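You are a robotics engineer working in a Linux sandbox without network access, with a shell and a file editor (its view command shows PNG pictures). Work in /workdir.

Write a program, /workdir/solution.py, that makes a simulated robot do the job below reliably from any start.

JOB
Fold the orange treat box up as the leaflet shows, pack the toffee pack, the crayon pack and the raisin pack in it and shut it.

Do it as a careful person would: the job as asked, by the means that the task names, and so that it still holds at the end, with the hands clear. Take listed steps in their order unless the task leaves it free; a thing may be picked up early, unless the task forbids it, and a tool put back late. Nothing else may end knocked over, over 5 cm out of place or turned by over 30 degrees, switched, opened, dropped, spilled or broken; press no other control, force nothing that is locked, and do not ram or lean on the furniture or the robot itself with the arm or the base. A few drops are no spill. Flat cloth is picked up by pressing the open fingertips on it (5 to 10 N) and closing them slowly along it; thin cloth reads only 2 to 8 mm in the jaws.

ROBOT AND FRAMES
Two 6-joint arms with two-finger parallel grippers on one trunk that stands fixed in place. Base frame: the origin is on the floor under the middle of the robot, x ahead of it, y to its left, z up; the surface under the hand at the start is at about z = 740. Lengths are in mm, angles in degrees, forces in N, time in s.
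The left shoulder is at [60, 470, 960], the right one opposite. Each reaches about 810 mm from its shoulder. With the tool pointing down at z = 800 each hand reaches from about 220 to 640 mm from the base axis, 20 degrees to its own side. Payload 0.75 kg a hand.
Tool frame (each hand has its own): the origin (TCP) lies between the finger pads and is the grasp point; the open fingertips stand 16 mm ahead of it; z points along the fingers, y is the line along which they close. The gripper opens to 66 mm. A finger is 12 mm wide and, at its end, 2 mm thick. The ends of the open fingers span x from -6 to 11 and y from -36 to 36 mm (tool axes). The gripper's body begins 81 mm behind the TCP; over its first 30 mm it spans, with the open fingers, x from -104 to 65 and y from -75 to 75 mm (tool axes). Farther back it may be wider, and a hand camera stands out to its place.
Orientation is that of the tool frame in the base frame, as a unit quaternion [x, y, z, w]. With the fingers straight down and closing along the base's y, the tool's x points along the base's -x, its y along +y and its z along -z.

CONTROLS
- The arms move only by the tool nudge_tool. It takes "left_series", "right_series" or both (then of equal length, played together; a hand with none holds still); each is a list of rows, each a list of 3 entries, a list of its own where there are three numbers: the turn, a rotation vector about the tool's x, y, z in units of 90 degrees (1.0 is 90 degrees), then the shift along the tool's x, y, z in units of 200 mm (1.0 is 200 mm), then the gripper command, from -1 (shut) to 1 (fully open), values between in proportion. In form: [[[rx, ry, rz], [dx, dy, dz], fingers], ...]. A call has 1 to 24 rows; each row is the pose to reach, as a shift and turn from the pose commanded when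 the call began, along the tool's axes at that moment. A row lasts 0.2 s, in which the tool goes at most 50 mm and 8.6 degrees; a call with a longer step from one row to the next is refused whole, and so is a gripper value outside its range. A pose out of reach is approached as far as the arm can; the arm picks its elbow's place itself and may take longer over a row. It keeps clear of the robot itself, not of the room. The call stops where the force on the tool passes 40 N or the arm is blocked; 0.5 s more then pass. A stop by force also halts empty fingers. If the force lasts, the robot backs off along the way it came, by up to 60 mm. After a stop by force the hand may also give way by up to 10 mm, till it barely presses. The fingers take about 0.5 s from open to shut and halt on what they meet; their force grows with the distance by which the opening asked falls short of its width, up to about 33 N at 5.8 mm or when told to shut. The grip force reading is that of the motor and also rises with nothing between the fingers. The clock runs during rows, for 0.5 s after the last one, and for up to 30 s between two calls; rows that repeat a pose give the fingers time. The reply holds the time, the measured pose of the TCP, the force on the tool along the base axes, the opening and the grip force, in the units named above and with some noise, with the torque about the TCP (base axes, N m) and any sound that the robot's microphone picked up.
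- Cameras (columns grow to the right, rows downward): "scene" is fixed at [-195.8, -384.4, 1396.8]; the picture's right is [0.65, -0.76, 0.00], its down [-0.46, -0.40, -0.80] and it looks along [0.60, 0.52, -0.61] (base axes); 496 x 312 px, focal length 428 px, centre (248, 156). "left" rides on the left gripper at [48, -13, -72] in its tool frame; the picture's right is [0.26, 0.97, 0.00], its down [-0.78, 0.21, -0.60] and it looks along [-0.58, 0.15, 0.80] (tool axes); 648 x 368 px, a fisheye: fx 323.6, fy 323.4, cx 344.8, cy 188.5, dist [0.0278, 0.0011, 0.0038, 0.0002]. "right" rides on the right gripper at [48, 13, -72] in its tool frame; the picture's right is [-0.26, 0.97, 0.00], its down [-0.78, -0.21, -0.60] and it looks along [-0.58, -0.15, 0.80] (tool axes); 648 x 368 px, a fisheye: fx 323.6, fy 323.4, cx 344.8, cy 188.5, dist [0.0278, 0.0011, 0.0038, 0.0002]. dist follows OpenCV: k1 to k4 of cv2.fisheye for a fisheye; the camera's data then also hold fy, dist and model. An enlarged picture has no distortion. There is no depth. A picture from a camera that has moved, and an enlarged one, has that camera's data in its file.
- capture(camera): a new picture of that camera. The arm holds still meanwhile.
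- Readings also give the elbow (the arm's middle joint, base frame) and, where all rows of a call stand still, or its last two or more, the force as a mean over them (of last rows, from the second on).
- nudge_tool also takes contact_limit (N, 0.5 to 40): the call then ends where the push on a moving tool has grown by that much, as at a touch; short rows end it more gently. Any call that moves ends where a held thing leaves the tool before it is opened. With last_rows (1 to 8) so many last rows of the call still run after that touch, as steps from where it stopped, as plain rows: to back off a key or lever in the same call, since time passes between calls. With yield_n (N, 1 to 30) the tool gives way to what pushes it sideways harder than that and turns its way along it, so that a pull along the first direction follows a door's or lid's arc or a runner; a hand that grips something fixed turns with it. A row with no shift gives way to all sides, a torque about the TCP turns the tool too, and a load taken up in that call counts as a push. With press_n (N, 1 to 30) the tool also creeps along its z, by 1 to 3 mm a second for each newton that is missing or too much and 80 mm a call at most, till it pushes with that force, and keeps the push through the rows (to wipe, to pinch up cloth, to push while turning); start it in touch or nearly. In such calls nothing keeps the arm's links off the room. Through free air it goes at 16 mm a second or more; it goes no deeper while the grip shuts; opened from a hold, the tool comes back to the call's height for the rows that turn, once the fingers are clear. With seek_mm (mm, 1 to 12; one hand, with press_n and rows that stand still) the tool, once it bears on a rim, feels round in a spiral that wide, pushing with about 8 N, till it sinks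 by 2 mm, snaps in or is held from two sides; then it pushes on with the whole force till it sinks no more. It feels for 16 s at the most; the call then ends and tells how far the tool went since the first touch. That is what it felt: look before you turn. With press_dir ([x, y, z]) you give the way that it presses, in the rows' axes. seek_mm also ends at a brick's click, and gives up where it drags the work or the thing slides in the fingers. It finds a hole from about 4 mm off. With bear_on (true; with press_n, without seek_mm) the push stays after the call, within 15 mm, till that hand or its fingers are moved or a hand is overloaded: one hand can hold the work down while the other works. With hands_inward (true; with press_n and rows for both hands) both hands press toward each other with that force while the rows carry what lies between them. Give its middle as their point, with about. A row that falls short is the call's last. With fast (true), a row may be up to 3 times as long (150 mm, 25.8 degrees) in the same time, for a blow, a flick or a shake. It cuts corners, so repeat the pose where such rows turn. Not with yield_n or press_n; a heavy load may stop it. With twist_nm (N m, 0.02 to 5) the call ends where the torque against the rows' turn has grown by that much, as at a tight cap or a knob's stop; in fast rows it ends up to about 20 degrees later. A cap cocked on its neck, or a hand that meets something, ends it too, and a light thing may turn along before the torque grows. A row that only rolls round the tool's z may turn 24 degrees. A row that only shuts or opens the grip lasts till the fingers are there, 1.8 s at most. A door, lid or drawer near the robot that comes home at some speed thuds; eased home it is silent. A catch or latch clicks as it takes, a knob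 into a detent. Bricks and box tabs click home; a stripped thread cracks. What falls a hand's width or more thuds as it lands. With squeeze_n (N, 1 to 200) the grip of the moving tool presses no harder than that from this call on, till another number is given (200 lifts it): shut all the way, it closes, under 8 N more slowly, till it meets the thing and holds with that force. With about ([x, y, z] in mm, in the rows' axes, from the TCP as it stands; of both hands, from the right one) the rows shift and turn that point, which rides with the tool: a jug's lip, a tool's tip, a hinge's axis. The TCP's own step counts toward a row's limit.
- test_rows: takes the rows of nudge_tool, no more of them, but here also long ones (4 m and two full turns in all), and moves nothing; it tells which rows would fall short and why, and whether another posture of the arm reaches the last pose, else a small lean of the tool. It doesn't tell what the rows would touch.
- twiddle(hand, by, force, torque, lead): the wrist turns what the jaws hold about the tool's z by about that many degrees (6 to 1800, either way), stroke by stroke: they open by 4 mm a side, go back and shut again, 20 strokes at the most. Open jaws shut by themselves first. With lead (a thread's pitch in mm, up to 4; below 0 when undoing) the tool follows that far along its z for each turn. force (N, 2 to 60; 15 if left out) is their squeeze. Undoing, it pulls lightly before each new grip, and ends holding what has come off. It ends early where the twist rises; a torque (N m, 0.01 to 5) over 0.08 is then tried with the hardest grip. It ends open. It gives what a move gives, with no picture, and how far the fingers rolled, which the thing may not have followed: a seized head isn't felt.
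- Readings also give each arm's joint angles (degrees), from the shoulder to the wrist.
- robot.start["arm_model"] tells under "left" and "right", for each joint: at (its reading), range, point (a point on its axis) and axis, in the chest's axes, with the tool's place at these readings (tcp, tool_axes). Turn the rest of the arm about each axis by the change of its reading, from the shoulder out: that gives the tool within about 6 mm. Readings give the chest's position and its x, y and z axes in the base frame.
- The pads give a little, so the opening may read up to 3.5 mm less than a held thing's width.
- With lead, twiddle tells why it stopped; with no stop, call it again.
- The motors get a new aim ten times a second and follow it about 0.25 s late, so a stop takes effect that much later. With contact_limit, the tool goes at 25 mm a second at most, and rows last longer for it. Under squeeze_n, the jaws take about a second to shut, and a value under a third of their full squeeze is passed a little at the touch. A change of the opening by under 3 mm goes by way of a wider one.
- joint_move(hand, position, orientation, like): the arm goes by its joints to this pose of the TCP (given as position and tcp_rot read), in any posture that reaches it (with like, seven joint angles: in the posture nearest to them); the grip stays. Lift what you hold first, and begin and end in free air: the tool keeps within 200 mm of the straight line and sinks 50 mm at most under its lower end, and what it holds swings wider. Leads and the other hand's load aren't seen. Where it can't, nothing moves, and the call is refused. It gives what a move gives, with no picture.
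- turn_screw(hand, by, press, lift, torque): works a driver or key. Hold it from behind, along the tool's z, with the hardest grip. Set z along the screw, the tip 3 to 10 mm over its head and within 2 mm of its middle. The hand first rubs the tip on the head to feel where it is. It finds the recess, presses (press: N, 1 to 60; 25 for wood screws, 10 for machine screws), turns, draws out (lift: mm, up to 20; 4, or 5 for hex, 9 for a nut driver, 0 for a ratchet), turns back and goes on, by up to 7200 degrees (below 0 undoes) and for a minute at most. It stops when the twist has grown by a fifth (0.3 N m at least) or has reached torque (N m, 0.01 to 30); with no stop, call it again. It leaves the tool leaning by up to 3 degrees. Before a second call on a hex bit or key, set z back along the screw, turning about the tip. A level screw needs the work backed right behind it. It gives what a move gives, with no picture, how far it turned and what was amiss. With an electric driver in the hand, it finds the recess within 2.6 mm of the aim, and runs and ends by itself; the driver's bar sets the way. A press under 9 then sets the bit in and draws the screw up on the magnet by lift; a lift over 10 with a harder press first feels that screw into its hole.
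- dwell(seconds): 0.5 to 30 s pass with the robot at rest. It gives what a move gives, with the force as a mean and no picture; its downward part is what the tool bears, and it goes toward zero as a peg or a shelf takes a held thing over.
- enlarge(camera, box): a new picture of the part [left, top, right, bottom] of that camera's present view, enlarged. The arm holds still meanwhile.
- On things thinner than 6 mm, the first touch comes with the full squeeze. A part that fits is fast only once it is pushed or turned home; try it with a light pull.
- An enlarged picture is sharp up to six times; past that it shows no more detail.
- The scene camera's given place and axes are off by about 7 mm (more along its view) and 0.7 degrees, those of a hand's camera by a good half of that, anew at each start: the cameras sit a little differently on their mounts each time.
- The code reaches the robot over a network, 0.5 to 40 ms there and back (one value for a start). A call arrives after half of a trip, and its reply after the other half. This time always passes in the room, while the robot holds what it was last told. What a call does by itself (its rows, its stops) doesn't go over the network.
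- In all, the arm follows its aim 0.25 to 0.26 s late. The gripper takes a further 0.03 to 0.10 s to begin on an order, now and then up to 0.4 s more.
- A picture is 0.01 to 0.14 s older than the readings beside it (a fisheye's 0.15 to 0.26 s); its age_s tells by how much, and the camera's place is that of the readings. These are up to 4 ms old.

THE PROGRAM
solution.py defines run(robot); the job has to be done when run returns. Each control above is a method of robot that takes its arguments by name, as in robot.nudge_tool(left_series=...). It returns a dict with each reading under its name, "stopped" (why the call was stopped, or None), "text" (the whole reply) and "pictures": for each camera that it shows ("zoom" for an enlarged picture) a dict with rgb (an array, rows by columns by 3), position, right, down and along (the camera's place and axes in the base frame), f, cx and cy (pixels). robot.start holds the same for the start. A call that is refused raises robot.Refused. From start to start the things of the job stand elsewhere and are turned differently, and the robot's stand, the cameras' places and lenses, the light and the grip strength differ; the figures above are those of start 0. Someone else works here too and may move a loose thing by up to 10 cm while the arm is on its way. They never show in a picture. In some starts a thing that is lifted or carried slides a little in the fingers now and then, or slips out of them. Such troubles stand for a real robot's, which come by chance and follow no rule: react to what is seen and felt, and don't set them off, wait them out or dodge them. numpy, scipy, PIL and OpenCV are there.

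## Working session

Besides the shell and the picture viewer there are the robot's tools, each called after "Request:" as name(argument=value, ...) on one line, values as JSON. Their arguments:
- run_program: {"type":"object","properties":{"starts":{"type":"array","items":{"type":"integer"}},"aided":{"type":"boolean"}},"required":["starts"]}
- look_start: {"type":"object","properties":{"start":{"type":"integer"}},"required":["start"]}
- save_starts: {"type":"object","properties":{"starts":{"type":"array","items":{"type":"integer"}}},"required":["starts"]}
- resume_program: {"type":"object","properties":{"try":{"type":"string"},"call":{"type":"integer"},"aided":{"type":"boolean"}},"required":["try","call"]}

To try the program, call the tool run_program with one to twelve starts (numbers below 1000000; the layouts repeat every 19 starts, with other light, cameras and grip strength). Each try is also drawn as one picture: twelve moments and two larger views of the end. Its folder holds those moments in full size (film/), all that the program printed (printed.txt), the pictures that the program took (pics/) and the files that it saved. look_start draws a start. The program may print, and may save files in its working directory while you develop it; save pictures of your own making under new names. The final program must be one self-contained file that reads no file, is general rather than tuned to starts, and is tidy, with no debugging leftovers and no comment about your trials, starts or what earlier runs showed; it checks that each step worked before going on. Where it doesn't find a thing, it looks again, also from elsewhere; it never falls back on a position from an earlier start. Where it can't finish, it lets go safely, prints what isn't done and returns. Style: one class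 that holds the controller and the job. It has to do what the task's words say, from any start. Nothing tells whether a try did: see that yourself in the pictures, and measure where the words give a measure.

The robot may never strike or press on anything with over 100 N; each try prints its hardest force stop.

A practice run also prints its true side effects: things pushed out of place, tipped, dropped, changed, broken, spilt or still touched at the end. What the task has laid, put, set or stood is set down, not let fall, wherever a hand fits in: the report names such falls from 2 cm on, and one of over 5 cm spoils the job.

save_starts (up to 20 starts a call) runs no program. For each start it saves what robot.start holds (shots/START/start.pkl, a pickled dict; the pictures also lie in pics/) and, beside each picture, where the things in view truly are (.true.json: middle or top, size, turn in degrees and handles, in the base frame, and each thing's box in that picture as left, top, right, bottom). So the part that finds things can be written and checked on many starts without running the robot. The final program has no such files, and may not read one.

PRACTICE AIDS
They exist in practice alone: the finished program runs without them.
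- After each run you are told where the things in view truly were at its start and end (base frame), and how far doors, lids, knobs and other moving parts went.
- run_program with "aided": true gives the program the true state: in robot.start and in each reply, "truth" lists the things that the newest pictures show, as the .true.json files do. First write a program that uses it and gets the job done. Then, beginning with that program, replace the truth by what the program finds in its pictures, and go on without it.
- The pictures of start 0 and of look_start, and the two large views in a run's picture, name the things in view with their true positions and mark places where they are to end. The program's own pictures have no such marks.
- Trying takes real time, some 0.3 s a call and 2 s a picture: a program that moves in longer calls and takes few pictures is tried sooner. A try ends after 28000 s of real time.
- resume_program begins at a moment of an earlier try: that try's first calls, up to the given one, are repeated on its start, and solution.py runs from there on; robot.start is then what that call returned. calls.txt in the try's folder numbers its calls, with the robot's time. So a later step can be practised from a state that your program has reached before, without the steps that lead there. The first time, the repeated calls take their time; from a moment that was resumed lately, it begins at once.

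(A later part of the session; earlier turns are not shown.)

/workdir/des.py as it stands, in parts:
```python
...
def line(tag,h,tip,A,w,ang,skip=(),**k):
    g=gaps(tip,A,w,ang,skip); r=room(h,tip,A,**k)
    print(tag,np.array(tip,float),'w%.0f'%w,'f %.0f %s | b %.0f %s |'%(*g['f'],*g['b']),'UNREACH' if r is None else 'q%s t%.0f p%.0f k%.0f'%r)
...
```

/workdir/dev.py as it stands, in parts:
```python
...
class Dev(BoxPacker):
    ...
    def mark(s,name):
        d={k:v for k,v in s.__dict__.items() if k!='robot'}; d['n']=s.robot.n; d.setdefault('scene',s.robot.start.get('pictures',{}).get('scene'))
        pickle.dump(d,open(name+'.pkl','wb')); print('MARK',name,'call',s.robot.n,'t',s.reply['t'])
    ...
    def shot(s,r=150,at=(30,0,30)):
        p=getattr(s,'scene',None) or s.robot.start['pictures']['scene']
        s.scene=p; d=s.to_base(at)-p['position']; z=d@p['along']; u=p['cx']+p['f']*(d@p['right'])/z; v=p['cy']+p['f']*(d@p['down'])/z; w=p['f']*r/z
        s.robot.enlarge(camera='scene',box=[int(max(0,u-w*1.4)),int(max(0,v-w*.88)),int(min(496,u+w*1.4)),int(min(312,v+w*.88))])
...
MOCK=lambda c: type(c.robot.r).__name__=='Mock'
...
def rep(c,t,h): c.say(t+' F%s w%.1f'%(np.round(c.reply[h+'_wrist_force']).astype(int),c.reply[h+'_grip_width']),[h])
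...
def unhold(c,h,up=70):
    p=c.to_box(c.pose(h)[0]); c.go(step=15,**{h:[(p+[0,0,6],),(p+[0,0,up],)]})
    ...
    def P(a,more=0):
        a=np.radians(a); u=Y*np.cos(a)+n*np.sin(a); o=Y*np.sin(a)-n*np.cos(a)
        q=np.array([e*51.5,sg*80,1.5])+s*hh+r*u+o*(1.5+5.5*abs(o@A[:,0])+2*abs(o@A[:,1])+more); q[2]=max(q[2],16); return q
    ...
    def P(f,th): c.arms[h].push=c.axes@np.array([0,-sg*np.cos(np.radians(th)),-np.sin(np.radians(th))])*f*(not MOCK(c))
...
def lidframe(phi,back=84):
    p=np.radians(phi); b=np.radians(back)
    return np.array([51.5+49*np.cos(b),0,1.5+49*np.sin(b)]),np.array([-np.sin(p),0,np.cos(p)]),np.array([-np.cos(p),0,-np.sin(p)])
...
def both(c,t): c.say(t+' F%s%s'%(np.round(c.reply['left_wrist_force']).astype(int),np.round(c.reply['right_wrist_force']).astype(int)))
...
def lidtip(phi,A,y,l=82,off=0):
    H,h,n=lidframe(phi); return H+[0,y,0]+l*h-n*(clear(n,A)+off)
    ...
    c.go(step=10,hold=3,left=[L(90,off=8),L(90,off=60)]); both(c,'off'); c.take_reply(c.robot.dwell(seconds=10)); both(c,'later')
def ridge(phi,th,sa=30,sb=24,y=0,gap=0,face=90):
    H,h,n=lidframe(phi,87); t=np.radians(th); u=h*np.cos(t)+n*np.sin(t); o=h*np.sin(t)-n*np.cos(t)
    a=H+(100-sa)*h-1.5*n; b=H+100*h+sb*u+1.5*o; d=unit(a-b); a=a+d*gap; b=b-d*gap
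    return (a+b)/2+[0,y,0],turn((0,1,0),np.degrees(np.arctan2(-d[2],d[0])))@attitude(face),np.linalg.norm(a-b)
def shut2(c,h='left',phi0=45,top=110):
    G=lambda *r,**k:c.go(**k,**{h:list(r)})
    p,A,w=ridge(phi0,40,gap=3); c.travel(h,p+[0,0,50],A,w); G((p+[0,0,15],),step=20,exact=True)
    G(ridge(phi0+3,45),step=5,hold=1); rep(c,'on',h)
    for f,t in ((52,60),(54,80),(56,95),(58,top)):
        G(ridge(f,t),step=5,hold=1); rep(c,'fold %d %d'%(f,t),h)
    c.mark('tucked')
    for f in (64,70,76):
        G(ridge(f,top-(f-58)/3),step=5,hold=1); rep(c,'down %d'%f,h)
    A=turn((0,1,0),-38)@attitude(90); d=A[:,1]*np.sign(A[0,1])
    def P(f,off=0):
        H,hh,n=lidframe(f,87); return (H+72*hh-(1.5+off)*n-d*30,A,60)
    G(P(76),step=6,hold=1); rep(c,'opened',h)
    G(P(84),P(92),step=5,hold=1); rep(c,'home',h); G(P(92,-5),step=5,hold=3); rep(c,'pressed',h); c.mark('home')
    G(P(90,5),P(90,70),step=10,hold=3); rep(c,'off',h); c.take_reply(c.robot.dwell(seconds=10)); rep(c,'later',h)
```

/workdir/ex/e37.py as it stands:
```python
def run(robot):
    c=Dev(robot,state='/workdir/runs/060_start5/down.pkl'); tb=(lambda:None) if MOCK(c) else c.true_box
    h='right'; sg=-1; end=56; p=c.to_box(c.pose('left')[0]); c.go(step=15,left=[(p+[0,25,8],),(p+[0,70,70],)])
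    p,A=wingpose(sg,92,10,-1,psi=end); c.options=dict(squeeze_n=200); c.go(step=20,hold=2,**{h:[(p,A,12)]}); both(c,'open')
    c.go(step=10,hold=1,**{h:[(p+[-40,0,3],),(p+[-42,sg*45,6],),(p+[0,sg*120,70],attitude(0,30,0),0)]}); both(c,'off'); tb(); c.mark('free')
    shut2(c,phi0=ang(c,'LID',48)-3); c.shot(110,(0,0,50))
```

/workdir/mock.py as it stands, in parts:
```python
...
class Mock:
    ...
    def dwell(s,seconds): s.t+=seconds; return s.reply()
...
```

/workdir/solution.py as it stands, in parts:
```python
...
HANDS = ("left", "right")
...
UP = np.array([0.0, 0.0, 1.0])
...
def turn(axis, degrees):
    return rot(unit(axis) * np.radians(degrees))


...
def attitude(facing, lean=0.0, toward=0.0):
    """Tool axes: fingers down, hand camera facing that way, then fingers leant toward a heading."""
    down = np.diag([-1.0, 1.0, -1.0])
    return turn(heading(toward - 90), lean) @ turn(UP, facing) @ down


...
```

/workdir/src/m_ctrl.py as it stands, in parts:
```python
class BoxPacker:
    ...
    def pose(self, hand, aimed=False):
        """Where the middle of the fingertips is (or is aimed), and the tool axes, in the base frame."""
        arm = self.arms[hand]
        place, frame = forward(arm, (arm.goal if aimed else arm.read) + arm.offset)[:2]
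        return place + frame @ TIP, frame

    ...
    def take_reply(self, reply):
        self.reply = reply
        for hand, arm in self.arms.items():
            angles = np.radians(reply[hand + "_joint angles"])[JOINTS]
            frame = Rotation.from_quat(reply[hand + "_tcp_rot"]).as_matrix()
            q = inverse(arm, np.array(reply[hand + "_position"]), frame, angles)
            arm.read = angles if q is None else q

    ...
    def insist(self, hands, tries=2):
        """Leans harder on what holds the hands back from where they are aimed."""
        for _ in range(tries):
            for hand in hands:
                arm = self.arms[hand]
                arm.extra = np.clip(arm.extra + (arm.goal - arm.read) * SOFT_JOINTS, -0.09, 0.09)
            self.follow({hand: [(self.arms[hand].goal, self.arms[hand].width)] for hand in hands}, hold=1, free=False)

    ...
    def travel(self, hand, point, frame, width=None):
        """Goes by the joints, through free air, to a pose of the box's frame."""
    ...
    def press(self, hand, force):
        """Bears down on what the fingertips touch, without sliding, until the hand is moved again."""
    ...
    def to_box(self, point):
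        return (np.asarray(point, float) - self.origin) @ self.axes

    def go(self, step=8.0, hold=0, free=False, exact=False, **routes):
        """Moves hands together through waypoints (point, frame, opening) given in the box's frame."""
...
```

```bash
cd /workdir; python3 - <<'E'
s=open('dev.py').read()
s=s.replace("def ridge(phi,th,sa=30,sb=24,y=0,gap=0,face=90):","FACE=-90\ndef ridge(phi,th,sa=30,sb=24,y=0,gap=0):\n    face=FACE").replace("A=turn((0,1,0),-38)@attitude(90)","A=turn((0,1,0),-38)@attitude(FACE)")
open('dev.py','w').write(s)
E
./b ex/e37.py; python3 mock.py 5 2>&1 | tail -20
cat > /tmp/r.py <<'E'
import runpy,numpy as np
G=runpy.run_path('/workdir/solution.py')
for f,t in ((45,40),(52,60),(56,95),(58,110),(64,108),(70,106),(76,104)):
    p,A,w=G['ridge'](f,t); print(f,t,p.round(),A[:,2].round(2),w)
E
python3 /tmp/r.py; cat des.py | head -60
```

```text
321 fold 56 95 F[0 0 0] w38.9 L[-22.5   0.3  87.9] e[-0.   0.3 -0.5] box[40. 49.  1.] -3 t0 
   GAP call 13 [0 0 0 0 0]
322 fold 58 110 F[0 0 0] w33.8 L[-20.9   0.3  84. ] e[-0.   0.3 -0.5] box[40. 49.  1.] -3 t0 
MARK tucked call 322 t 23.7
   GAP call 14 [0 0 0 0]
323 down 64 F[0 0 0] w34.5 L[-24.4   0.4  76.1] e[-0.   0.4 -0.5] box[40. 49.  1.] -3 t0 
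   GAP call 15 [ 4  6 12 12]
324 down 70 F[0 0 0] w35.2 L[-27.2   0.7  66.8] e[-0.1  0.7 -1.5] box[40. 49.  1.] -3 t0 
   GAP call 16 [18 25 32 32]
325 down 76 F[0 0 0] w35.9 L[-29.    0.7  58.2] e[-0.1  0.7 -1.5] box[40. 49.  1.] -3 t0 
326 opened F[0 0 0] w60.0 L[-39.4  -0.2  49.1] e[-0.3 -0.2 -1.7] box[40. 49.  1.] -3 t0 
327 home F[0 0 0] w60.0 L[-41.5   1.1  29.3] e[ 0.1  1.1 -1.6] box[40. 49.  1.] -3 t0 
328 pressed F[0 0 0] w60.0 L[-41.7   1.5  24. ] e[-0.2  1.5 -1.9] box[40. 49.  1.] -3 t0 
MARK home call 328 t 32.3
   GAP call 20 [50 53 51 49 40 34 28 23 18 18 18 18]
329 off F[0 0 0] w60.0 L[-40.9   0.1 102.7] e[ 0.7  0.1 -0.8] box[40. 49.  1.] -3 t0 
330 later F[0 0 0] w60.0 L[-40.9   0.1 102.7] e[ 0.7  0.1 -0.8] box[40. 49.  1.] -3 t0 
mock ok t=45 calls=20 pics=1
left [ 28.  11.  35. -57.  36. -50.] [ 77.  55. 131.  94. 106.  24.]
right [ 56.  13.  99. -91.  39.  80.] [ 81.  44. 118. -38.  64. 152.]
45 40 [-17.   0. 113.] [-0.5  0.  -0.9] 51.81011861467326
52 60 [-24.   0. 100.] [-0.2  0.  -1. ] 48.358516472417556
56 95 [-22.   0.  88.] [ 0.1  0.  -1. ] 38.945750376345295
58 110 [-21.   0.  85.] [ 0.2  0.  -1. ] 33.78994360491476
64 108 [-24.   0.  77.] [ 0.3  0.  -0.9] 34.51053839357737
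70 106 [-27.   0.  68.] [ 0.4  0.  -0.9] 35.221399325789214
76 104 [-29.   0.  60.] [ 0.5  0.  -0.9] 35.9222636609024
import pickle,numpy as np
exec(open('/workdir/src/a_head.py').read()+open('/workdir/src/b_box.py').read())
np.set_printoptions(precision=0,suppress=True,linewidth=200)
def _pts(o):
    lo,hi=o.min(0),o.max(0); G=np.stack(np.meshgrid(np.arange(lo[0],hi[0],4),np.arange(lo[1],hi[1],4)),-1).reshape(-1,2)
    G=G[[cv2.pointPolygonTest(o.astype(np.float32),(float(x),float(y)),False)>0 for x,y in G]]
    E=np.concatenate([a+(b-a)*np.linspace(0,1,2+int(np.linalg.norm(b-a)/2))[:,None] for a,b in zip(o,np.roll(o,-1,0))])
    P=np.r_[G,E]; return np.c_[P,np.full(len(P),1.5)]
PTS={k:_pts(p.outline) for k,p in PANELS.items()}
def finger_sd(P,w):
    x,y,z=P[:,0],np.abs(P[:,1])-w/2,16-P[:,2]
    d=np.stack([-z,z-89,np.maximum((-1.7-z*.364-x)*.94,-27-x),np.maximum((x-8.7-z*.26)*.97,x-28),(np.maximum(z-25,0)*.09-y) if w>1 else -99+0*y,np.maximum((y-2-z*.416)*.923,y-27)],1)
    return d.max(1)
def gaps(tip,A,w,ang,skip=()):
    F=folded(ang); o=np.array(tip,float)-A@TIP; out={'f':(99,''),'b':(99,'')}
    for k,P in PTS.items():
        if k in skip: continue
        Q=(P@F[k][0].T+F[k][1]-o)@A; d=finger_sd(Q,w); i=d.argmin()
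        out['f']=min(out['f'],(d[i]-1.5,k+'@%d'%(16-Q[i,2])))
        bs=[gap_to_blocks(Q,HAND_BLOCKS[j:j+1]) for j in range(5)]
        out['b']=min(out['b'],(min(bs)-1.5,k+':'+['rail','mot','d405','cam','wrist'][int(np.argmin(bs))]))
    return out
S=pickle.load(open('/workdir/shots/5/start.pkl','rb')); AR={h:make_arm(S,h) for h in HANDS}
def ikq(h,tip,R,flip=False):
    a=AR[h]
    for q4,q6 in ((0,0),(1.4,0),(-1.4,0),(0,2),(0,-2),(1.4,2),(1.4,-2),(-1.4,2),(-1.4,-2)):
        q=inverse(a,tip-R@TIP,R,np.array([a.rest[0],.6,1.6,q4,-1 if flip else 1.,q6]))
        if q is not None:
            q=(q+np.pi)%(2*np.pi)-np.pi
            if (q[4]>0)!=flip: return q
def room(h,tip,A,org=(370,108),th=0):
    B=turn(UP,th); t=B@np.array(tip,float)+[*org,740]; R=B@A; q=ikq(h,t,R)
    if q is None: return None
    p,r,J,_=forward(AR[h],q); P=block_points(HAND_BLOCKS)@r.T+p; F=J[4]+np.linspace(0,1,8)[:,None]*(J[2]-J[4])
    return np.degrees(q),P[:,2].min()-740,np.maximum(P[:,0]-160,P[:,2]-830).min(),min(np.maximum(430-P[:,1],P[:,2]-885).min(),np.maximum(430-F[:,1],F[:,2]-885).min()-35)
def line(tag,h,tip,A,w,ang,skip=(),**k):
    g=gaps(tip,A,w,ang,skip); r=room(h,tip,A,**k)
    print(tag,np.array(tip,float),'w%.0f'%w,'f %.0f %s | b %.0f %s |'%(*g['f'],*g['b']),'UNREACH' if r is None else 'q%s t%.0f p%.0f k%.0f'%r)
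def earpt(e,sg,phi,a,A,r=33,s=11,more=0):
    p=np.radians(phi); hh=np.array([e*np.cos(p),0,np.sin(p)]); n=np.array([-e*np.sin(p),0,np.cos(p)]); Y=np.array([0,sg,0.])
    a=np.radians(a); u=Y*np.cos(a)+n*np.sin(a); o=Y*np.sin(a)-n*np.cos(a)
    q=np.array([e*51.5,sg*80,1.5])+s*hh+r*u+o*(1.5+5.5*abs(o@A[:,0])+2*abs(o@A[:,1])+more); q[2]=max(q[2],16); return q
def margin(h,tip,A,w,ang,skip=(),fing=None,org=(370,108)):
    r=room(h,tip,A,org=org)
    if r is None: return -99
    q,t,p,k=r; m=min(abs(q[4])-6,t-5,p-20,k+8,(170-abs(q[5]))*.7,(170-abs(q[3]))*.7,(68-q[1])*2,122-q[4])
    if m<0: return m
    g=gaps(tip,A,w,ang,skip); m=min(m,g['b'][0])
    if fing is not None: m=min(m,(g['f'][0]+fing)*5)
    return m
def search(f,lo,hi,n=400,seed=0,top=3):
    rg=np.random.default_rng(seed); lo,hi=np.array(lo,float),np.array(hi,float); R=[]
    def ev(x):
        m=99; bar=max([r[0] for r in R],default=-99)-12
        for v in f(x):
            m=min(m,v)
            if m<bar: break
        return m
    for k in range(n): x=rg.uniform(lo,hi); R.append((ev(x),tuple(x)))
    R.sort(reverse=True); out=[]
```

```bash
cd /workdir; sed -i 's/(p+\[0,sg\*120,70\],attitude(0,30,0),0)/(p+[0,sg*180,90],attitude(0,30,0),0)/' ex/e37.py; ./b ex/e37.py; python3 mock.py 5 2>&1 | grep -v '^3' | tail -20
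```

```text
   ROOM call 2 table 37 platform 10 bucket 401
MARK free call 313 t 9.8
MARK tucked call 323 t 25.4
MARK home call 329 t 34.0
mock ok t=47 calls=21 pics=1
left [ 28.  11.  35. -57.  36. -50.] [ 77.  55. 131.  94. 106.  24.]
right [ 49.   3.  99. -91.  36.  72.] [ 81.  44. 125. -36.  64. 152.]
```

Request:
resume_program(try="060_start5", call=309, aided=true)

```text
start 5: the program crashed; ended at 567 s after 4 calls; force stops 0; side effects: none; picture: runs/061_start5/film.png
truly, at the start (base frame, mm): orange treat box middle [399.0, 89.0, 741.0], turned -88.0 degrees; toffee pack middle [337.0, -168.0, 749.0], turned -99.0 degrees; orange treat box inside top [403.0, 89.0, 743.0], turned -88.0 degrees; crayon pack middle [540.0, -110.0, 748.0], turned -93.0 degrees; raisin pack middle [519.0, -186.0, 749.0], turned -90.0 degrees; orange treat box back wall middle [475.0, 91.0, 741.0], turned to -0.0 degrees (shut 90.0, open 0.0); orange treat box front wall middle [323.0, 86.0, 741.0], turned to 0.0 degrees (shut 90.0, open 0.0); orange treat box left outer wall middle [395.0, 197.0, 741.0], turned to -0.0 degrees (shut 90.0, open 0.0); orange treat box left back ear middle [470.0, 193.0, 741.0], turned to 0.0 degrees (shut 90.0, open 0.0); orange treat box left front ear middle [321.0, 188.0, 741.0], turned to -0.0 degrees (shut 90.0, open 0.0); orange treat box left wall top middle [394.0, 224.0, 741.0], turned to -0.0 degrees (shut 90.0, open 0.0); orange treat box right outer wall middle [403.0, -19.0, 741.0], turned to -0.0 degrees (shut 90.0, open 0.0); orange treat box left inner wall middle [393.0, 251.0, 741.0], turned to 0.0 degrees (shut 90.0, open 0.0); orange treat box right back ear middle [477.0, -11.0, 741.0],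 turned to 0.0 degrees (shut 90.0, open 0.0); orange treat box right front ear middle [328.0, -16.0, 741.0], turned to -0.0 degrees (shut 90.0, open 0.0); orange treat box lid middle [549.0, 94.0, 741.0], turned to -0.0 degrees (shut 90.0, open 0.0)
truly, at the end (base frame, mm): orange treat box middle [365.0, 38.0, 741.0], turned -88.0 degrees; toffee pack middle [365.0, 76.0, 752.0], turned -89.0 degrees; orange treat box inside top [369.0, 38.0, 743.0], turned -88.0 degrees; crayon pack middle [370.0, 29.0, 751.0], turned -87.0 degrees; raisin pack middle [374.0, -15.0, 752.0], turned -87.0 degrees; orange treat box left lid wing middle [379.0, 116.0, 829.0], turned to 72.4 degrees (shut 90.0, open 0.0); orange treat box left wall top middle [363.0, 118.0, 791.0], turned to 80.1 degrees (shut 90.0, open 0.0); orange treat box left outer wall middle [363.0, 122.0, 766.0], turned to 89.5 degrees (shut 90.0, open 0.0); orange treat box left inner wall middle [363.0, 115.0, 768.0], turned to 99.0 degrees (shut 90.0, open 0.0); orange treat box left front ear middle [333.0, 117.0, 765.0], turned to 89.4 degrees (shut 90.0, open 0.0); orange treat box left back ear middle [393.0, 119.0, 766.0], turned to 89.4 degrees (shut 90.0, open 0.0); orange treat box tuck flap middle [357.0, 38.0, 890.0], turned to 34.4 degrees (shut 90.0, open 0.0); orange treat box lid middle [397.0, 39.0, 835.0], turned to 28.4 degrees (shut 90.0, open 0.0); orange treat box right lid wing middle [385.0, -42.0, 830.0], turned to 59.2 degrees (shut 90.0, open 0.0); orange treat box front wall middle [313.0, 37.0, 766.0], turned to 88.8 degrees (shut 90.0, open 0.0); orange treat box back wall middle [418.0, 40.0, 766.0], turned to 87.6 degrees (shut 90.0, open 0.0)
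truly, parts that move: orange treat box back wall turns from 90 (shut) to 0 (open) degrees: -0 at the start, -0 to 87.6 on the way, 87.6 at the end; orange treat box front wall turns from 90 (shut) to 0 (open) degrees: 0 at the start, 0 to 88.8 on the way, 88.8 at the end; orange treat box left outer wall turns from 90 (shut) to 0 (open) degrees: -0 at the start, -0 to 89.5 on the way, 89.5 at the end; orange treat box left back ear turns from 90 (shut) to 0 (open) degrees: 0 at the start, 0 to 89.4 on the way, 89.4 at the end; orange treat box left front ear turns from 90 (shut) to 0 (open) degrees: -0 at the start, -0 to 89.4 on the way, 89.4 at the end; orange treat box left wall top turns from 90 (shut) to 0 (open) degrees: -0 at the start, -0 to 80.1 on the way, 80.1 at the end; orange treat box right outer wall turns from 90 (shut) to 0 (open) degrees: -0 at the start, -0 to 89.4 on the way, 89.4 at the end; orange treat box left inner wall turns from 90 (shut) to 0 (open) degrees: 0 at the start, 0 to 99 on the way, 99 at the end
311 open F[ 3 -2 -1][ 0  1 -1] L[ -7.9 139.2 134.1] e[ 2.1 -1.6  3.2] R[ -8.9 -74.2  59.5] e[ 0.9 -3.1 -3.1] box[2. 1. 1.] -3 t0 F=89 B=88 LID=28 TK=34 rfe=89 rbe=89 ro=89 rt=87 ri=92 lw=72 rw=59
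313 off F[ 2 -2 -2][ 0  1 -3] L[ -9.1 139.9 134. ] e[ 0.9 -0.9  3.2] R[ -10.2 -250.6  159.1] e[-0.3  0.4  6.5] box[2. 1. 1.] -3 t0 F=89 B=88 LID=28 TK=34 lfe=89 lbe=89 lo=90 lt=80 li=99 lw=72 rw=59
MARK free call 313 t 566.9
Traceback (most recent call last):
  File "solution.py", line 857, in run
    shut2(c,phi0=ang(c,'LID',48)-3); c.shot(110,(0,0,50))
    ~~~~~^^^^^^^^^^^^^^^^^^^^^^^^^^
  File "solution.py", line 839, in shut2
    p,A,w=ridge(phi0,40,gap=3); c.travel(h,p+[0,0,50],A,w); G((p+[0,0,15],),step=20,exact=True)
                                ~~~~~~~~^^^^^^^^^^^^^^^^^^
  File "solution.py", line 347, in travel
    raise GiveUp("the %s hand cannot reach %s" % (hand, np.round(self.to_base(point))))
<run_path>.GiveUp: the left hand cannot reach [373.  38. 923.]
```

```bash
cd /workdir; cat > /tmp/r.py <<'E'
import runpy,numpy as np
exec(open('/workdir/des.py').read())
G=runpy.run_path('/workdir/solution.py')
for face in (90,-90):
  for org,th in (((360,30),0),((380,60),0)):
    print(face,org,th)
    for f,t in ((26,34),(45,40),(56,40),(56,95),(58,110),(70,106),(76,104)):
        p,A,w=G['ridge'](f,t,y=15); A=A@turn(UP,face+90)
        ang={'back':88,'front':89,'lid':f+2,'tuck':t}
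        for s in HANDS: ang.update({s+' outer':90,s+' top':85,s+' inner':95,s+' back ear':90,s+' front ear':90,s+' wing':88})
        line('%d %d'%(f,t),'left',p,A,w,ang,org=org,th=th)
E
python3 /tmp/r.py
```

```text
90 (360, 30) 0
26 34 [  7.5  15.  133.8] w53 f 1 tuck@-2 | b 77 lid:cam | UNREACH
45 40 [-17.4  15.  112.9] w52 f 0 tuck@-1 | b 75 lid:cam | q[ 47.9  52.   48.2  20.1  98.3 137.5] t158 p157 k170
56 40 [-28.   15.   98.1] w52 f 0 tuck@-1 | b 75 lid:cam | q[ 51.7  43.8  63.7  12.8  82.9 138.9] t163 p125 k190
56 95 [-22.5  15.   88.5] w39 f -1 tuck@0 | b 64 lid:cam | q[ 59.2  34.8  80.8  -6.8  60.9 152.3] t168 p91 k214
58 110 [-20.9  15.   84.5] w34 f -1 tuck@0 | b 61 lid:cam | q[ 61.9  33.4  85.5 -15.7  55.2 160.3] t152 p81 k214
70 106 [-27.1  15.   68.3] w35 f -1 tuck@0 | b 62 lid:cam | q[ 66.8  33.3  92.2 -31.5  48.4 176.7] t117 p56 k208
76 104 [-29.   15.   59.7] w36 f -1 tuck@0 | b 62 lid:cam | q[  69.    34.3   94.7  -40.4   46.8 -173.8] t98 p48 k201
90 (380, 60) 0
26 34 [  7.5  15.  133.8] w53 f 1 tuck@-2 | b 77 lid:cam | UNREACH
45 40 [-17.4  15.  112.9] w52 f 0 tuck@-1 | b 75 lid:cam | q[ 44.3  49.8  52.5  18.9  97.5 133.4] t158 p177 k170
56 40 [-28.   15.   98.1] w52 f 0 tuck@-1 | b 75 lid:cam | q[ 48.   41.6  67.8  12.2  81.8 135. ] t163 p145 k196
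56 95 [-22.5  15.   88.5] w39 f -1 tuck@0 | b 64 lid:cam | q[ 55.3  32.3  85.4  -6.7  58.5 148.5] t168 p109 k202
58 110 [-20.9  15.   84.5] w34 f -1 tuck@0 | b 61 lid:cam | q[ 58.   30.7  90.3 -15.7  52.2 156.9] t152 p97 k202
70 106 [-27.1  15.   68.3] w35 f -1 tuck@0 | b 62 lid:cam | q[ 62.8  30.5  97.5 -32.5  44.7 174.8] t117 p76 k196
76 104 [-29.   15.   59.7] w36 f -1 tuck@0 | b 62 lid:cam | q[  65.1   31.5  100.2  -42.4   42.9 -174.5] t98 p68 k200
-90 (360, 30) 0
26 34 [  7.5  15.  133.8] w53 f 1 tuck@-2 | b 77 lid:cam | UNREACH
45 40 [-17.4  15.  112.9] w52 f 0 tuck@-1 | b 75 lid:cam | q[ 48.3  53.7  44.9  20.3  99.7 -41.5] t158 p157 k164
56 40 [-28.   15.   98.1] w52 f 0 tuck@-1 | b 75 lid:cam | q[ 52.2  45.1  61.3  12.8  84.  -40.4] t163 p125 k191
56 95 [-22.5  15.   88.5] w39 f -1 tuck@0 | b 64 lid:cam | q[ 59.6  36.   78.8  -6.9  61.9 -27.4] t168 p91 k212
58 110 [-20.9  15.   84.5] w34 f -1 tuck@0 | b 61 lid:cam | q[ 62.4  34.5  83.5 -15.7  56.2 -19.6] t152 p81 k214
70 106 [-27.1  15.   68.3] w35 f -1 tuck@0 | b 62 lid:cam | q[ 67.1  34.4  90.3 -31.1  49.4  -3.6] t117 p56 k205
76 104 [-29.   15.   59.7] w36 f -1 tuck@0 | b 62 lid:cam | q[ 69.3  35.3  92.8 -39.8  47.8   5.6] t98 p48 k198
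-90 (380, 60) 0
26 34 [  7.5  15.  133.8] w53 f 1 tuck@-2 | b 77 lid:cam | UNREACH
45 40 [-17.4  15.  112.9] w52 f 0 tuck@-1 | b 75 lid:cam | q[ 44.8  51.2  49.7  19.   98.7 -45.6] t158 p177 k174
56 40 [-28.   15.   98.1] w52 f 0 tuck@-1 | b 75 lid:cam | q[ 48.5  42.8  65.7  12.2  82.7 -44.3] t163 p145 k193
56 95 [-22.5  15.   88.5] w39 f -1 tuck@0 | b 64 lid:cam | q[ 55.8  33.3  83.6  -6.7  59.4 -31. ] t168 p109 k200
58 110 [-20.9  15.   84.5] w34 f -1 tuck@0 | b 61 lid:cam | q[ 58.5  31.7  88.5 -15.7  53.1 -22.9] t152 p97 k199
70 106 [-27.1  15.   68.3] w35 f -1 tuck@0 | b 62 lid:cam | q[ 63.2  31.5  95.7 -32.1  45.6  -5.4] t117 p76 k202
76 104 [-29.   15.   59.7] w36 f -1 tuck@0 | b 62 lid:cam | q[ 65.5  32.4  98.4 -41.8  43.8   5. ] t98 p68 k206
```

```bash
cd /workdir; cut -c1-230 runs/060_start5/printed.txt | tail -32; ls runs/060_start5
```

```text
304 in F[-3  3  2][-3 -5  7] L[ 35.5  71.4 114. ] e[ 0.4  0.6 -0.9] R[ 33.2 -70.  114.8] e[-3.1 -0.4  0.1] box[1. 3. 3.] -5 t2 LID=3 TK=38 lbe=89 rbe=89 lo=90 lt=80 li=99 rt=87 ri=92 lw=96 rw=92 B~82
305 insisted F[ 2 -1 -2][-3 -4  8] L[ 36.2  70.6 114. ] e[ 1.2 -0.2 -0.8] R[ 33.3 -70.  114.8] e[-3.  -0.4  0.1] box[1. 4. 3.] -5 t2 LID=3 TK=38 lbe=89 rbe=89 lo=90 lt=80 li=99 rt=87 ri=92 lw=98 rw=92 B~81
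306 phi 10 F[ 3 -1 -1][3 4 5] L[ 19.4  70.2 108.7] e[ 1.4 -0.7  2.3] R[ 15.8 -70.6 109.1] e[-3.6 -1.   2.4] box[2. 4. 2.] -5 t1 LID=9 TK=38 lbe=89 lo=90 lt=80 li=99 ro=89 rt=87 ri=92 lw=98 rw=90 B~87
307 phi 25 F[1 0 1][-3  1 10] L[ 5.  70.4 93.7] e[ 0.2 -0.5 -0.8] R[ -1.2 -70.1  94.4] e[-7.2 -0.5 -0.6] box[2. 4. 3.] -6 t1 LID=26 lfe=89 lbe=89 lo=90 lt=80 li=99 ro=89 rt=87 ri=92 lw=98 rw=90 B~87 F~89
308 phi 40 F[1 0 2][-2  2  8] L[-4.9 70.6 79.2] e[-0.  -0.2 -0.4] R[-10.1 -71.9  78.3] e[-6.3 -2.3 -2.2] box[2. 2. 5.] -5 t2 lfe=89 rfe=89 lbe=89 lo=90 lt=80 li=99 ro=89 rt=87 ri=92 lw=96 rw=90 B~87 F~89 LID~129
309 phi 56 F[1 0 2][-2  2  7] L[-10.   70.9  60.9] e[ 0.5  0.2 -0.7] R[-14.3 -73.2  60.2] e[-4.5 -3.5 -2.4] box[2. 1. 6.] -4 t3 lfe=89 rfe=89 lbe=89 lo=90 lt=80 li=99 ro=89 rt=87 ri=92 lw=93 rw=90 B~87 F~89 LID~145
MARK down call 309 t 556.9
312 on lid F[ 1 -2  3][-1  3  6] L[ -8.   34.6 101.1] e[ 0.9 -0.4  1.3] R[-14.2 -74.   58.7] e[-4.4 -4.4 -3.9] box[-0. -3.  3.] -2 t1 F=89 LID=58 TK=14 rfe=89 rbe=89 lt=80 ro=89 rt=87 ri=92 lw=87 rw=92 B~88
313 open F[1 0 3][0 1 1] L[ -8.1  34.8 100.7] e[ 0.7 -0.2  0.9] R[ -9.4 -73.7  60.2] e[ 0.4 -2.6 -2.3] box[-11.  -2.   1.] 4 t0 F=89 LID=50 TK=32 rfe=89 rbe=89 lt=80 ro=89 rt=87 ri=92 lw=87 rw=87 B~88
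314 off F[1 1 3][ 0  1 -2] L[-9.  35.3 99.6] e[-0.2  0.3 -0.3] R[ -49.2 -129.5  119.1] e[0.7 1.5 6.6] box[-12.  -1.   1.] 5 t0 B=88 LID=50 TK=32 lfe=89 lbe=89 lo=90 lt=80 li=99 rt=87 lw=87 rw=87 F~89
MARK handed call 314 t 567.5
318 tuck 60 F[0 0 1][-2 -2  3] L[-9.9 35.8 98.3] e[-1.   0.8 -1.6] R[-51.5 -11.7 100.9] e[0.8 3.3 2.9] box[-5.  2.  1.] 4 t0 F=89 B=88 LID=58 TK=60 lfe=89 lbe=89 lo=90 lt=80 li=99 lw=87 rw=87
319 tuck 90 F[0 0 1][-2 -4  3] L[-10.   35.9  98.1] e[-1.2  0.9 -1.8] R[-42.9 -12.3  87.9] e[0.2 2.7 3. ] box[9. 2. 1.] 5 t0 F=89 LID=65 TK=60 lfe=89 lbe=89 lo=90 lt=80 li=99 rt=87 lw=88 rw=88 B~88
320 tuck 112 F[0 0 1][-2 -4  3] L[-10.2  36.   97.8] e[-1.4  1.  -2.1] R[-35.7 -12.2  82.5] e[0.2 2.8 1.9] box[17.  3.  1.] 6 t0 F=89 LID=67 TK=59 lfe=89 rfe=89 lbe=89 lo=90 lt=80 li=99 lw=88 rw=88 B~88
322 insisted F[0 0 1][-1 -4  2] L[-10.6  35.9  97.7] e[-1.8  0.9 -2.2] R[-36.6 -13.7  80.8] e[-0.7  1.3  0.2] box[21.  3.  1.] 7 t0 F=89 LID=68 TK=56 lfe=89 rfe=89 lbe=89 lo=90 lt=80 li=99 lw=88 rw=88 B~89
MARK tucked call 322 t 578.0
323 phi 61 F[1 0 2][0 1 3] L[-12.8  34.8  96. ] e[-0.2 -0.2  1.5] R[-40.2 -14.9  73.7] e[-1.8  0.1 -0.6] box[22.  3.  1.] 7 t0 F=89 LID=70 TK=55 lfe=89 rfe=89 lbe=89 lo=90 lt=80 li=99 lw=88 rw=88 B~89
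324 phi 70 F[ 0 -1  2][1 1 2] L[-19.7  34.6  83.1] e[-0.8 -0.4  0.6] R[-44.3 -14.8  65.1] e[-2.4  0.2 -1.6] box[22.  3.  1.] 7 t0 F=89 LID=73 TK=55 lfe=89 rfe=89 lbe=89 lo=90 lt=80 li=99 lw=88 rw=88 B~89
325 phi 79 F[1 0 7][-1  1  2] L[-22.6  33.2  72.3] e[ 0.5 -1.8  2.8] R[-47.  -17.8  58. ] e[-1.4 -2.8 -2.3] box[22.  2.  1.] 7 t0 F=89 LID=78 TK=44 lfe=89 rfe=89 lbe=89 lo=90 lt=80 li=99 lw=88 rw=88 B~90
326 away F[ 2 -1  7][ 0  4 -2] L[-22.9  33.2  71.9] e[ 0.3 -1.8  2.4] R[-76.1 -71.3 112.6] e[-1.1 -1.3  2.6] box[22.  2.  1.] 7 t0 F=89 B=90 LID=78 TK=44 lfe=89 lbe=89 lo=90 lt=80 li=99 lw=88 rw=88
327 home F[-2  6 20][ 0  4 -2] L[-21.3  27.7  71.1] e[ 4.1 -7.3 19.6] R[-76.  -71.5 112.6] e[-1.  -1.5  2.6] box[24. -2.  1.] 8 t0 F=89 B=91 LID=78 TK=44 lfe=89 lbe=89 lo=90 lt=80 li=99 lw=88 rw=88
328 pressed F[ 3 -8 17][-1  3 -1] L[-21.7  28.3  71.2] e[-0.4  0.7  0.1] R[-76.  -71.7 112.7] e[-1.  -1.7  2.7] box[24. -2.  2.] 8 t0 F=89 B=91 LID=78 TK=44 lfe=89 lbe=89 lo=90 lt=80 li=99 lw=88 rw=88
MARK home call 328 t 587.0
329 off F[-1  0 -2][-1  4 -2] L[-23.9  34.6 113.8] e[ 1.5 -0.4  0.9] R[-76.  -71.9 112.8] e[-1.  -1.9  2.8] box[21.  2.  1.] 7 t0 F=89 LID=55 TK=44 lfe=89 rfe=89 lbe=89 lo=90 lt=80 li=99 lw=87 rw=87 B~91
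330 later F[ 0 -1 -1][-1  2 -1] L[-22.8  32.5 118.1] e[ 2.6 -2.5  5.2] R[-75.8 -72.1 114.2] e[-0.8 -2.1  4.2] box[21.  2.  1.] 7 t0 F=89 LID=55 TK=44 lfe=89 rfe=89 lbe=89 lo=90 lt=80 li=99 lw=87 rw=87 B~91
calls.txt
down.pkl
film
film.png
handed.pkl
home.pkl
pics
printed.txt
solution.py
tucked.pkl
```

```bash
cd /workdir
cat > ex/e38.py <<'E'
def run(robot):
    c=Dev(robot,state='/workdir/runs/060_start5/home.pkl'); tb=(lambda:None) if MOCK(c) else c.true_box
    p=c.to_box(c.pose('left')[0]); c.go(step=15,left=[(p+[0,0,8],),(p+[0,20,90],)],right=[((-30,-250,130),attitude(0,30,0))]); tb(); both(c,'free')
    shut2(c,phi0=ang(c,'LID',55)-4); c.shot(110,(0,0,50))
E
python3 - <<'E'
s=open('dev.py').read()
s=s.replace("for f,t in ((52,60),(54,80),(56,95),(58,top)):","for f,t in ((55,60),(56,80),(57,95),(58,top)):")
open('dev.py','w').write(s)
E
./b ex/e38.py; python3 mock.py 5 2>&1 | grep -v '^3' | tail -20
```

```text
MARK tucked call 339 t 18.3
MARK home call 345 t 26.9
mock ok t=40 calls=18 pics=1
left [ 47.  13.  46. -57.  24. -35.] [ 77.  50. 112.  54.  97.  24.]
right [ 52.   4. 111. -73.  35.  81.] [ 78.  24. 126. -40.  48. 130.]
```

Request:
resume_program(try="060_start5", call=328, aided=true)

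```text
start 5: the program ran to its end; ended at 629 s after 20 calls; force stops 0; side effects: none; picture: runs/062_start5/film.png
truly, at the start (base frame, mm): orange treat box middle [399.0, 89.0, 741.0], turned -88.0 degrees; toffee pack middle [337.0, -168.0, 749.0], turned -99.0 degrees; orange treat box inside top [403.0, 89.0, 743.0], turned -88.0 degrees; crayon pack middle [540.0, -110.0, 748.0], turned -93.0 degrees; raisin pack middle [519.0, -186.0, 749.0], turned -90.0 degrees; orange treat box back wall middle [475.0, 91.0, 741.0], turned to -0.0 degrees (shut 90.0, open 0.0); orange treat box front wall middle [323.0, 86.0, 741.0], turned to 0.0 degrees (shut 90.0, open 0.0); orange treat box left outer wall middle [395.0, 197.0, 741.0], turned to -0.0 degrees (shut 90.0, open 0.0); orange treat box left back ear middle [470.0, 193.0, 741.0], turned to 0.0 degrees (shut 90.0, open 0.0); orange treat box left front ear middle [321.0, 188.0, 741.0], turned to -0.0 degrees (shut 90.0, open 0.0); orange treat box left wall top middle [394.0, 224.0, 741.0], turned to -0.0 degrees (shut 90.0, open 0.0); orange treat box right outer wall middle [403.0, -19.0, 741.0], turned to -0.0 degrees (shut 90.0, open 0.0); orange treat box left inner wall middle [393.0, 251.0, 741.0], turned to 0.0 degrees (shut 90.0, open 0.0); orange treat box right back ear middle [477.0, -11.0, 741.0], turned to 0.0 degrees (shut 90.0, open 0.0); orange treat box right front ear middle [328.0, -16.0, 741.0], turned to -0.0 degrees (shut 90.0, open 0.0); orange treat box lid middle [549.0, 94.0, 741.0], turned to -0.0 degrees (shut 90.0, open 0.0)
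truly, at the end (base frame, mm): orange treat box middle [405.0, 40.0, 741.0], turned -78.0 degrees; toffee pack middle [395.0, 82.0, 752.0], turned -80.0 degrees; orange treat box inside top [409.0, 41.0, 743.0], turned -78.0 degrees; crayon pack middle [408.0, 30.0, 751.0], turned -76.0 degrees; raisin pack middle [421.0, -15.0, 752.0], turned -77.0 degrees; orange treat box tuck flap middle [349.0, 27.0, 831.0], turned to 43.5 degrees (shut 90.0, open 0.0); orange treat box lid middle [411.0, 41.0, 814.0], turned to 60.7 degrees (shut 90.0, open 0.0); orange treat box front wall middle [355.0, 29.0, 766.0], turned to 88.7 degrees (shut 90.0, open 0.0); orange treat box right lid wing middle [418.0, -32.0, 799.0], turned to 87.6 degrees (shut 90.0, open 0.0); orange treat box left lid wing middle [387.0, 110.0, 799.0], turned to 87.6 degrees (shut 90.0, open 0.0); orange treat box right wall top middle [423.0, -38.0, 791.0], turned to 86.1 degrees (shut 90.0, open 0.0); orange treat box right front ear middle [393.0, -45.0, 765.0], turned to 89.4 degrees (shut 90.0, open 0.0); orange treat box left wall top middle [388.0, 118.0, 791.0], turned to 80.1 degrees (shut 90.0, open 0.0); orange treat box left front ear middle [359.0, 112.0, 765.0], turned to 89.4 degrees (shut 90.0, open 0.0); orange treat box right inner wall middle [422.0, -35.0, 767.0], turned to 93.0 degrees (shut 90.0, open 0.0); orange treat box right outer wall middle [423.0, -42.0, 766.0], turned to 89.4 degrees (shut 90.0, open 0.0)
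truly, parts that move: orange treat box back wall turns from 90 (shut) to 0 (open) degrees: -0 at the start, -0 to 91 on the way, 91 at the end; orange treat box front wall turns from 90 (shut) to 0 (open) degrees: 0 at the start, 0 to 88.8 on the way, 88.7 at the end; orange treat box left outer wall turns from 90 (shut) to 0 (open) degrees: -0 at the start, -0 to 89.5 on the way, 89.5 at the end; orange treat box left back ear turns from 90 (shut) to 0 (open) degrees: 0 at the start, 0 to 89.4 on the way, 89.4 at the end; orange treat box left front ear turns from 90 (shut) to 0 (open) degrees: -0 at the start, -0 to 89.4 on the way, 89.4 at the end; orange treat box left wall top turns from 90 (shut) to 0 (open) degrees: -0 at the start, -0 to 80.1 on the way, 80.1 at the end; orange treat box right outer wall turns from 90 (shut) to 0 (open) degrees: -0 at the start, -0 to 89.4 on the way, 89.4 at the end; orange treat box left inner wall turns from 90 (shut) to 0 (open) degrees: 0 at the start, 0 to 99 on the way, 99 at the end
329 free F[ 0  0 -2][ 2  4 -1] L[-37.9  54.1 163.5] e[-0.5 -1.   2.3] R[ -88.4 -238.   134.1] e[-1.3  1.2  4.1] box[0. 0. 1.] 0 t0 F=89 B=91 LID=55 TK=44 lfe=89 lbe=89 lo=90 lt=80 li=99 lw=87 rw=87
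335 on F[ 5 -6 -1] w51.5 L[-26.6  -0.6  98.1] e[-0.5 -0.6 -2.1] box[1. 1. 1.] -1 t0 F=89 B=91 LID=55 TK=44 rfe=89 lt=80 li=99 rt=86 ri=93 lw=87 rw=87
336 fold 55 60 F[ 5 -6  0] w48.6 L[-27.2  -1.5  96.1] e[-0.9 -1.5  0.7] box[4. 0. 1.] 0 t0 F=89 B=91 LID=58 TK=45 rfe=89 lt=80 li=99 rt=86 ri=93 lw=88 rw=87
337 fold 56 80 F[ 4 -6  0] w43.2 L[-27.3  -1.7  91.9] e[-2.5 -1.7  1.4] box[ 9. -0.  1.] 0 t0 F=89 LID=61 TK=50 lfe=89 rfe=89 lt=80 li=99 rt=86 ri=93 lw=88 rw=88
338 fold 57 95 F[ 4 -6  0] w39.4 L[-25.4  -1.6  87.9] e[-2.3 -1.6  0.8] box[15. -0.  1.] 0 t0 F=89 LID=64 TK=50 lfe=89 rfe=89 lt=80 li=99 rt=86 ri=93 lw=88 rw=88
339 fold 58 110 F[ 3 -6  1] w33.3 L[-23.1  -1.4  85.7] e[-2.3 -1.4  1.1] box[21. -1.  1.] 0 t0 F=89 LID=66 TK=50 lfe=89 rfe=89 lt=80 li=99 rt=86 ri=93 lw=88 rw=88
MARK tucked call 339 t 606.5
340 down 64 F[0 0 3] w33.3 L[-25.6  -0.8  76. ] e[-1.1 -0.8 -0.6] box[23. -0.  1.] -1 t0 F=89 LID=72 TK=50 lfe=89 rfe=89 lt=80 li=99 rt=86 ri=93 lw=88 rw=88
341 down 70 F[ 1 -2  3] w34.2 L[-27.3  -0.3  67.8] e[-0.2 -0.3 -0.5] box[24. -0.  1.] -1 t0 F=89 LID=76 TK=50 lfe=89 rfe=89 lt=80 li=99 rt=86 ri=93 lw=88 rw=88
342 down 76 F[ 1 -3  8] w36.5 L[-28.2  -1.4  61.1] e[ 0.7 -1.4  1.4] box[24. -0.  1.] 0 t0 F=89 LID=77 TK=58 lfe=89 rfe=89 lt=80 li=99 rt=86 ri=93 lw=88 rw=88
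343 opened F[ 2 -1  3] w60.5 L[-36.4   0.5  52.1] e[2.7 0.5 1.3] box[25. -1.  2.] 0 t0 F=89 LID=76 TK=44 lfe=89 rfe=89 lt=80 li=99 rt=86 ri=93 lw=88 rw=88
344 home F[-4 10 18] w61.8 L[-35.2  -6.8  49.2] e[ 6.4 -6.8 18.2] box[25. -5.  1.] -1 t0 F=89 LID=77 TK=44 lfe=89 rfe=89 lt=80 ro=89 rt=86 ri=93 lw=88 rw=88
345 pressed F[-5 10 21] w62.1 L[-35.   -7.2  49. ] e[ 6.4 -7.2 23. ] box[25. -5.  1.] -1 t0 F=89 LID=78 TK=44 lfe=89 rfe=89 lt=80 ro=89 rt=86 ri=93 lw=88 rw=88
MARK home call 345 t 615.9
346 off F[ 1  1 -2] w60.2 L[-41.5  -2.  104.9] e[ 0.1 -2.   1.5] box[19. -2.  1.] -1 t0 F=89 LID=61 TK=44 lfe=89 rfe=89 lt=80 li=99 rt=86 ri=93 lw=88 rw=88
347 later F[ 0 -1 -1] w60.2 L[-41.7  -4.1 109.5] e[-0.1 -4.1  6. ] box[19. -2.  1.] -1 t0 F=89 LID=61 TK=44 lfe=89 rfe=89 lt=80 ro=89 rt=86 ri=93 lw=88 rw=88
```

```bash
cd /workdir
cat >> dev.py <<'E'
def backstop(c,lean=8,force=10):
    h='left'; G=lambda *r,**k:c.go(**k,**{h:list(r)}); A=attitude(0,lean,180); x=54+7+50*np.tan(np.radians(13-lean))+1
    c.travel(h,(x+15,10,130),A,60); G(((x+12,0,60),),((x+10,0,12),),step=20,exact=True); G(((x,0,9),),step=4,hold=1); G(((x,0,1),),step=3,hold=1); c.press(h,force); rep(c,'backstop',h)
def shut3(c,phi0=55,th0=44,u0=26):
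    h='right'; G=lambda *r,**k:c.go(**k,**{h:list(r)})
    def T(f,t,off=0):
        A=attitude(90,np.interp(f+t,(100,165),(20,50)),0); H,hh,n=lidframe(f,89); a=np.radians(t); o=hh*np.sin(a)-n*np.cos(a)
        return H+100*hh+u0*(hh*np.cos(a)+n*np.sin(a))+o*(2.5+off),A,0,o
    p,A,_,o=T(phi0,th0,25); c.travel(h,p+[-10,-60,15],A,0); G(T(phi0,th0,12)[:3],step=15,exact=True)
    G(T(phi0,th0+5)[:3],step=4,hold=1); both(c,'on')
    for f,t in ((55,62),(55,78),(56,94),(58,108),(63,110),(69,108),(75,104)):
        p,A,w,o=T(f,t); c.arms[h].push=-c.axes@o*(0.003*(t-35)/(u0/1000))*.7*(not MOCK(c))
        G((p,A,w),step=4,hold=1); both(c,'%d %d'%(f,t)); c.insist([h],1); both(c,'   ins %s'%np.degrees(c.arms[h].extra).round(1))
    c.mark('entered'); c.arms[h].push=0*UP; c.arms[h].extra=np.zeros(6)
    G(T(75,104,6)[:3],(T(75,104,20)[0]+[0,0,25],),step=6,hold=2); both(c,'let go')
    A=attitude(90,15,0); P=lambda f,off=0:(lidtip(f,A,0,l=88,off=off),A)
    G((P(70,15)[0]+[-25,0,0],),P(72,12),step=12,exact=True); G(P(78),P(86),P(93),step=4,hold=1); both(c,'home'); c.press(h,10); both(c,'pressed'); c.mark('home')
    G(P(90,8),P(90,70),step=10,hold=3); both(c,'off'); unhold(c,'left',100); c.take_reply(c.robot.dwell(seconds=10)); both(c,'later')
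E
cat > ex/e39.py <<'E'
def run(robot):
    c=Dev(robot,state='/workdir/runs/060_start5/home.pkl'); tb=(lambda:None) if MOCK(c) else c.true_box
    p=c.to_box(c.pose('left')[0]); c.go(step=15,left=[(p+[0,0,8],),(p+[20,20,90],)],right=[((-60,-200,130),attitude(0,30,0))]); tb(); both(c,'free')
    backstop(c); tb(); c.mark('stop'); shut3(c); c.shot(110,(0,0,50))
E
./b ex/e39.py; python3 mock.py 5 2>&1 | grep -v '^3' | tail -20
```

```text
MARK stop call 337 t 13.3
MARK entered call 356 t 37.6
   ROOM call 29 table 65 platform 4 bucket 288
   GAP call 30 [74 72 69 57 45 43 30 17  2  2]
   ROOM call 30 table 80 platform 7 bucket 279
   GAP call 31 [2 2]
   GAP call 32 [10 12 15 17 20 23 25 28 29 31 32 34 34 34]
MARK home call 361 t 47.3
   GAP call 34 [33 11  9  7  5  3  2  0  0  3  3  3  3]
   GAP call 35 [ 7  8 10 12 15 17 19 21 24]
mock ok t=63 calls=35 pics=1
left [44. 15. 28. -2. 24. -1.] [ 49.  67. 111.  54.  98.  51.]
right [ 62.   7.  57. -71.  41. -22.] [ 82.  52. 122. -12.  73. 129.]
```

```bash
cd /workdir; python3 - <<'E'
s=open('dev.py').read()
s=s.replace("""    G(T(75,104,6)[:3],(T(75,104,20)[0]+[0,0,25],),step=6,hold=2); both(c,'let go')
""","""    G(T(75,104,6)[:3],(T(75,104,14)[0]+[0,0,30],attitude(90,35,0)),step=6,hold=2); both(c,'let go')
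    p=c.to_box(c.pose('left')[0]); c.go(step=15,left=[(p+[4,0,6],),(p+[10,0,70],),(p+[0,150,110],)]); both(c,'left off')
""").replace("unhold(c,'left',100); c.take_reply","c.take_reply")
open('dev.py','w').write(s)
E
./b ex/e39.py; python3 mock.py 5 2>&1 | grep -v '^3' | tail -20
```

```text
MARK stop call 337 t 13.3
MARK entered call 356 t 37.6
   ROOM call 29 table 65 platform 9 bucket 283
MARK home call 362 t 51.0
mock ok t=64 calls=35 pics=1
left [37. 15. 28. -2. 24. -1.] [ 49.  67. 111.  54.  98.  51.]
right [ 62.   7.  57. -71.  41. -22.] [ 80.  52. 122. -12.  73. 129.]
```

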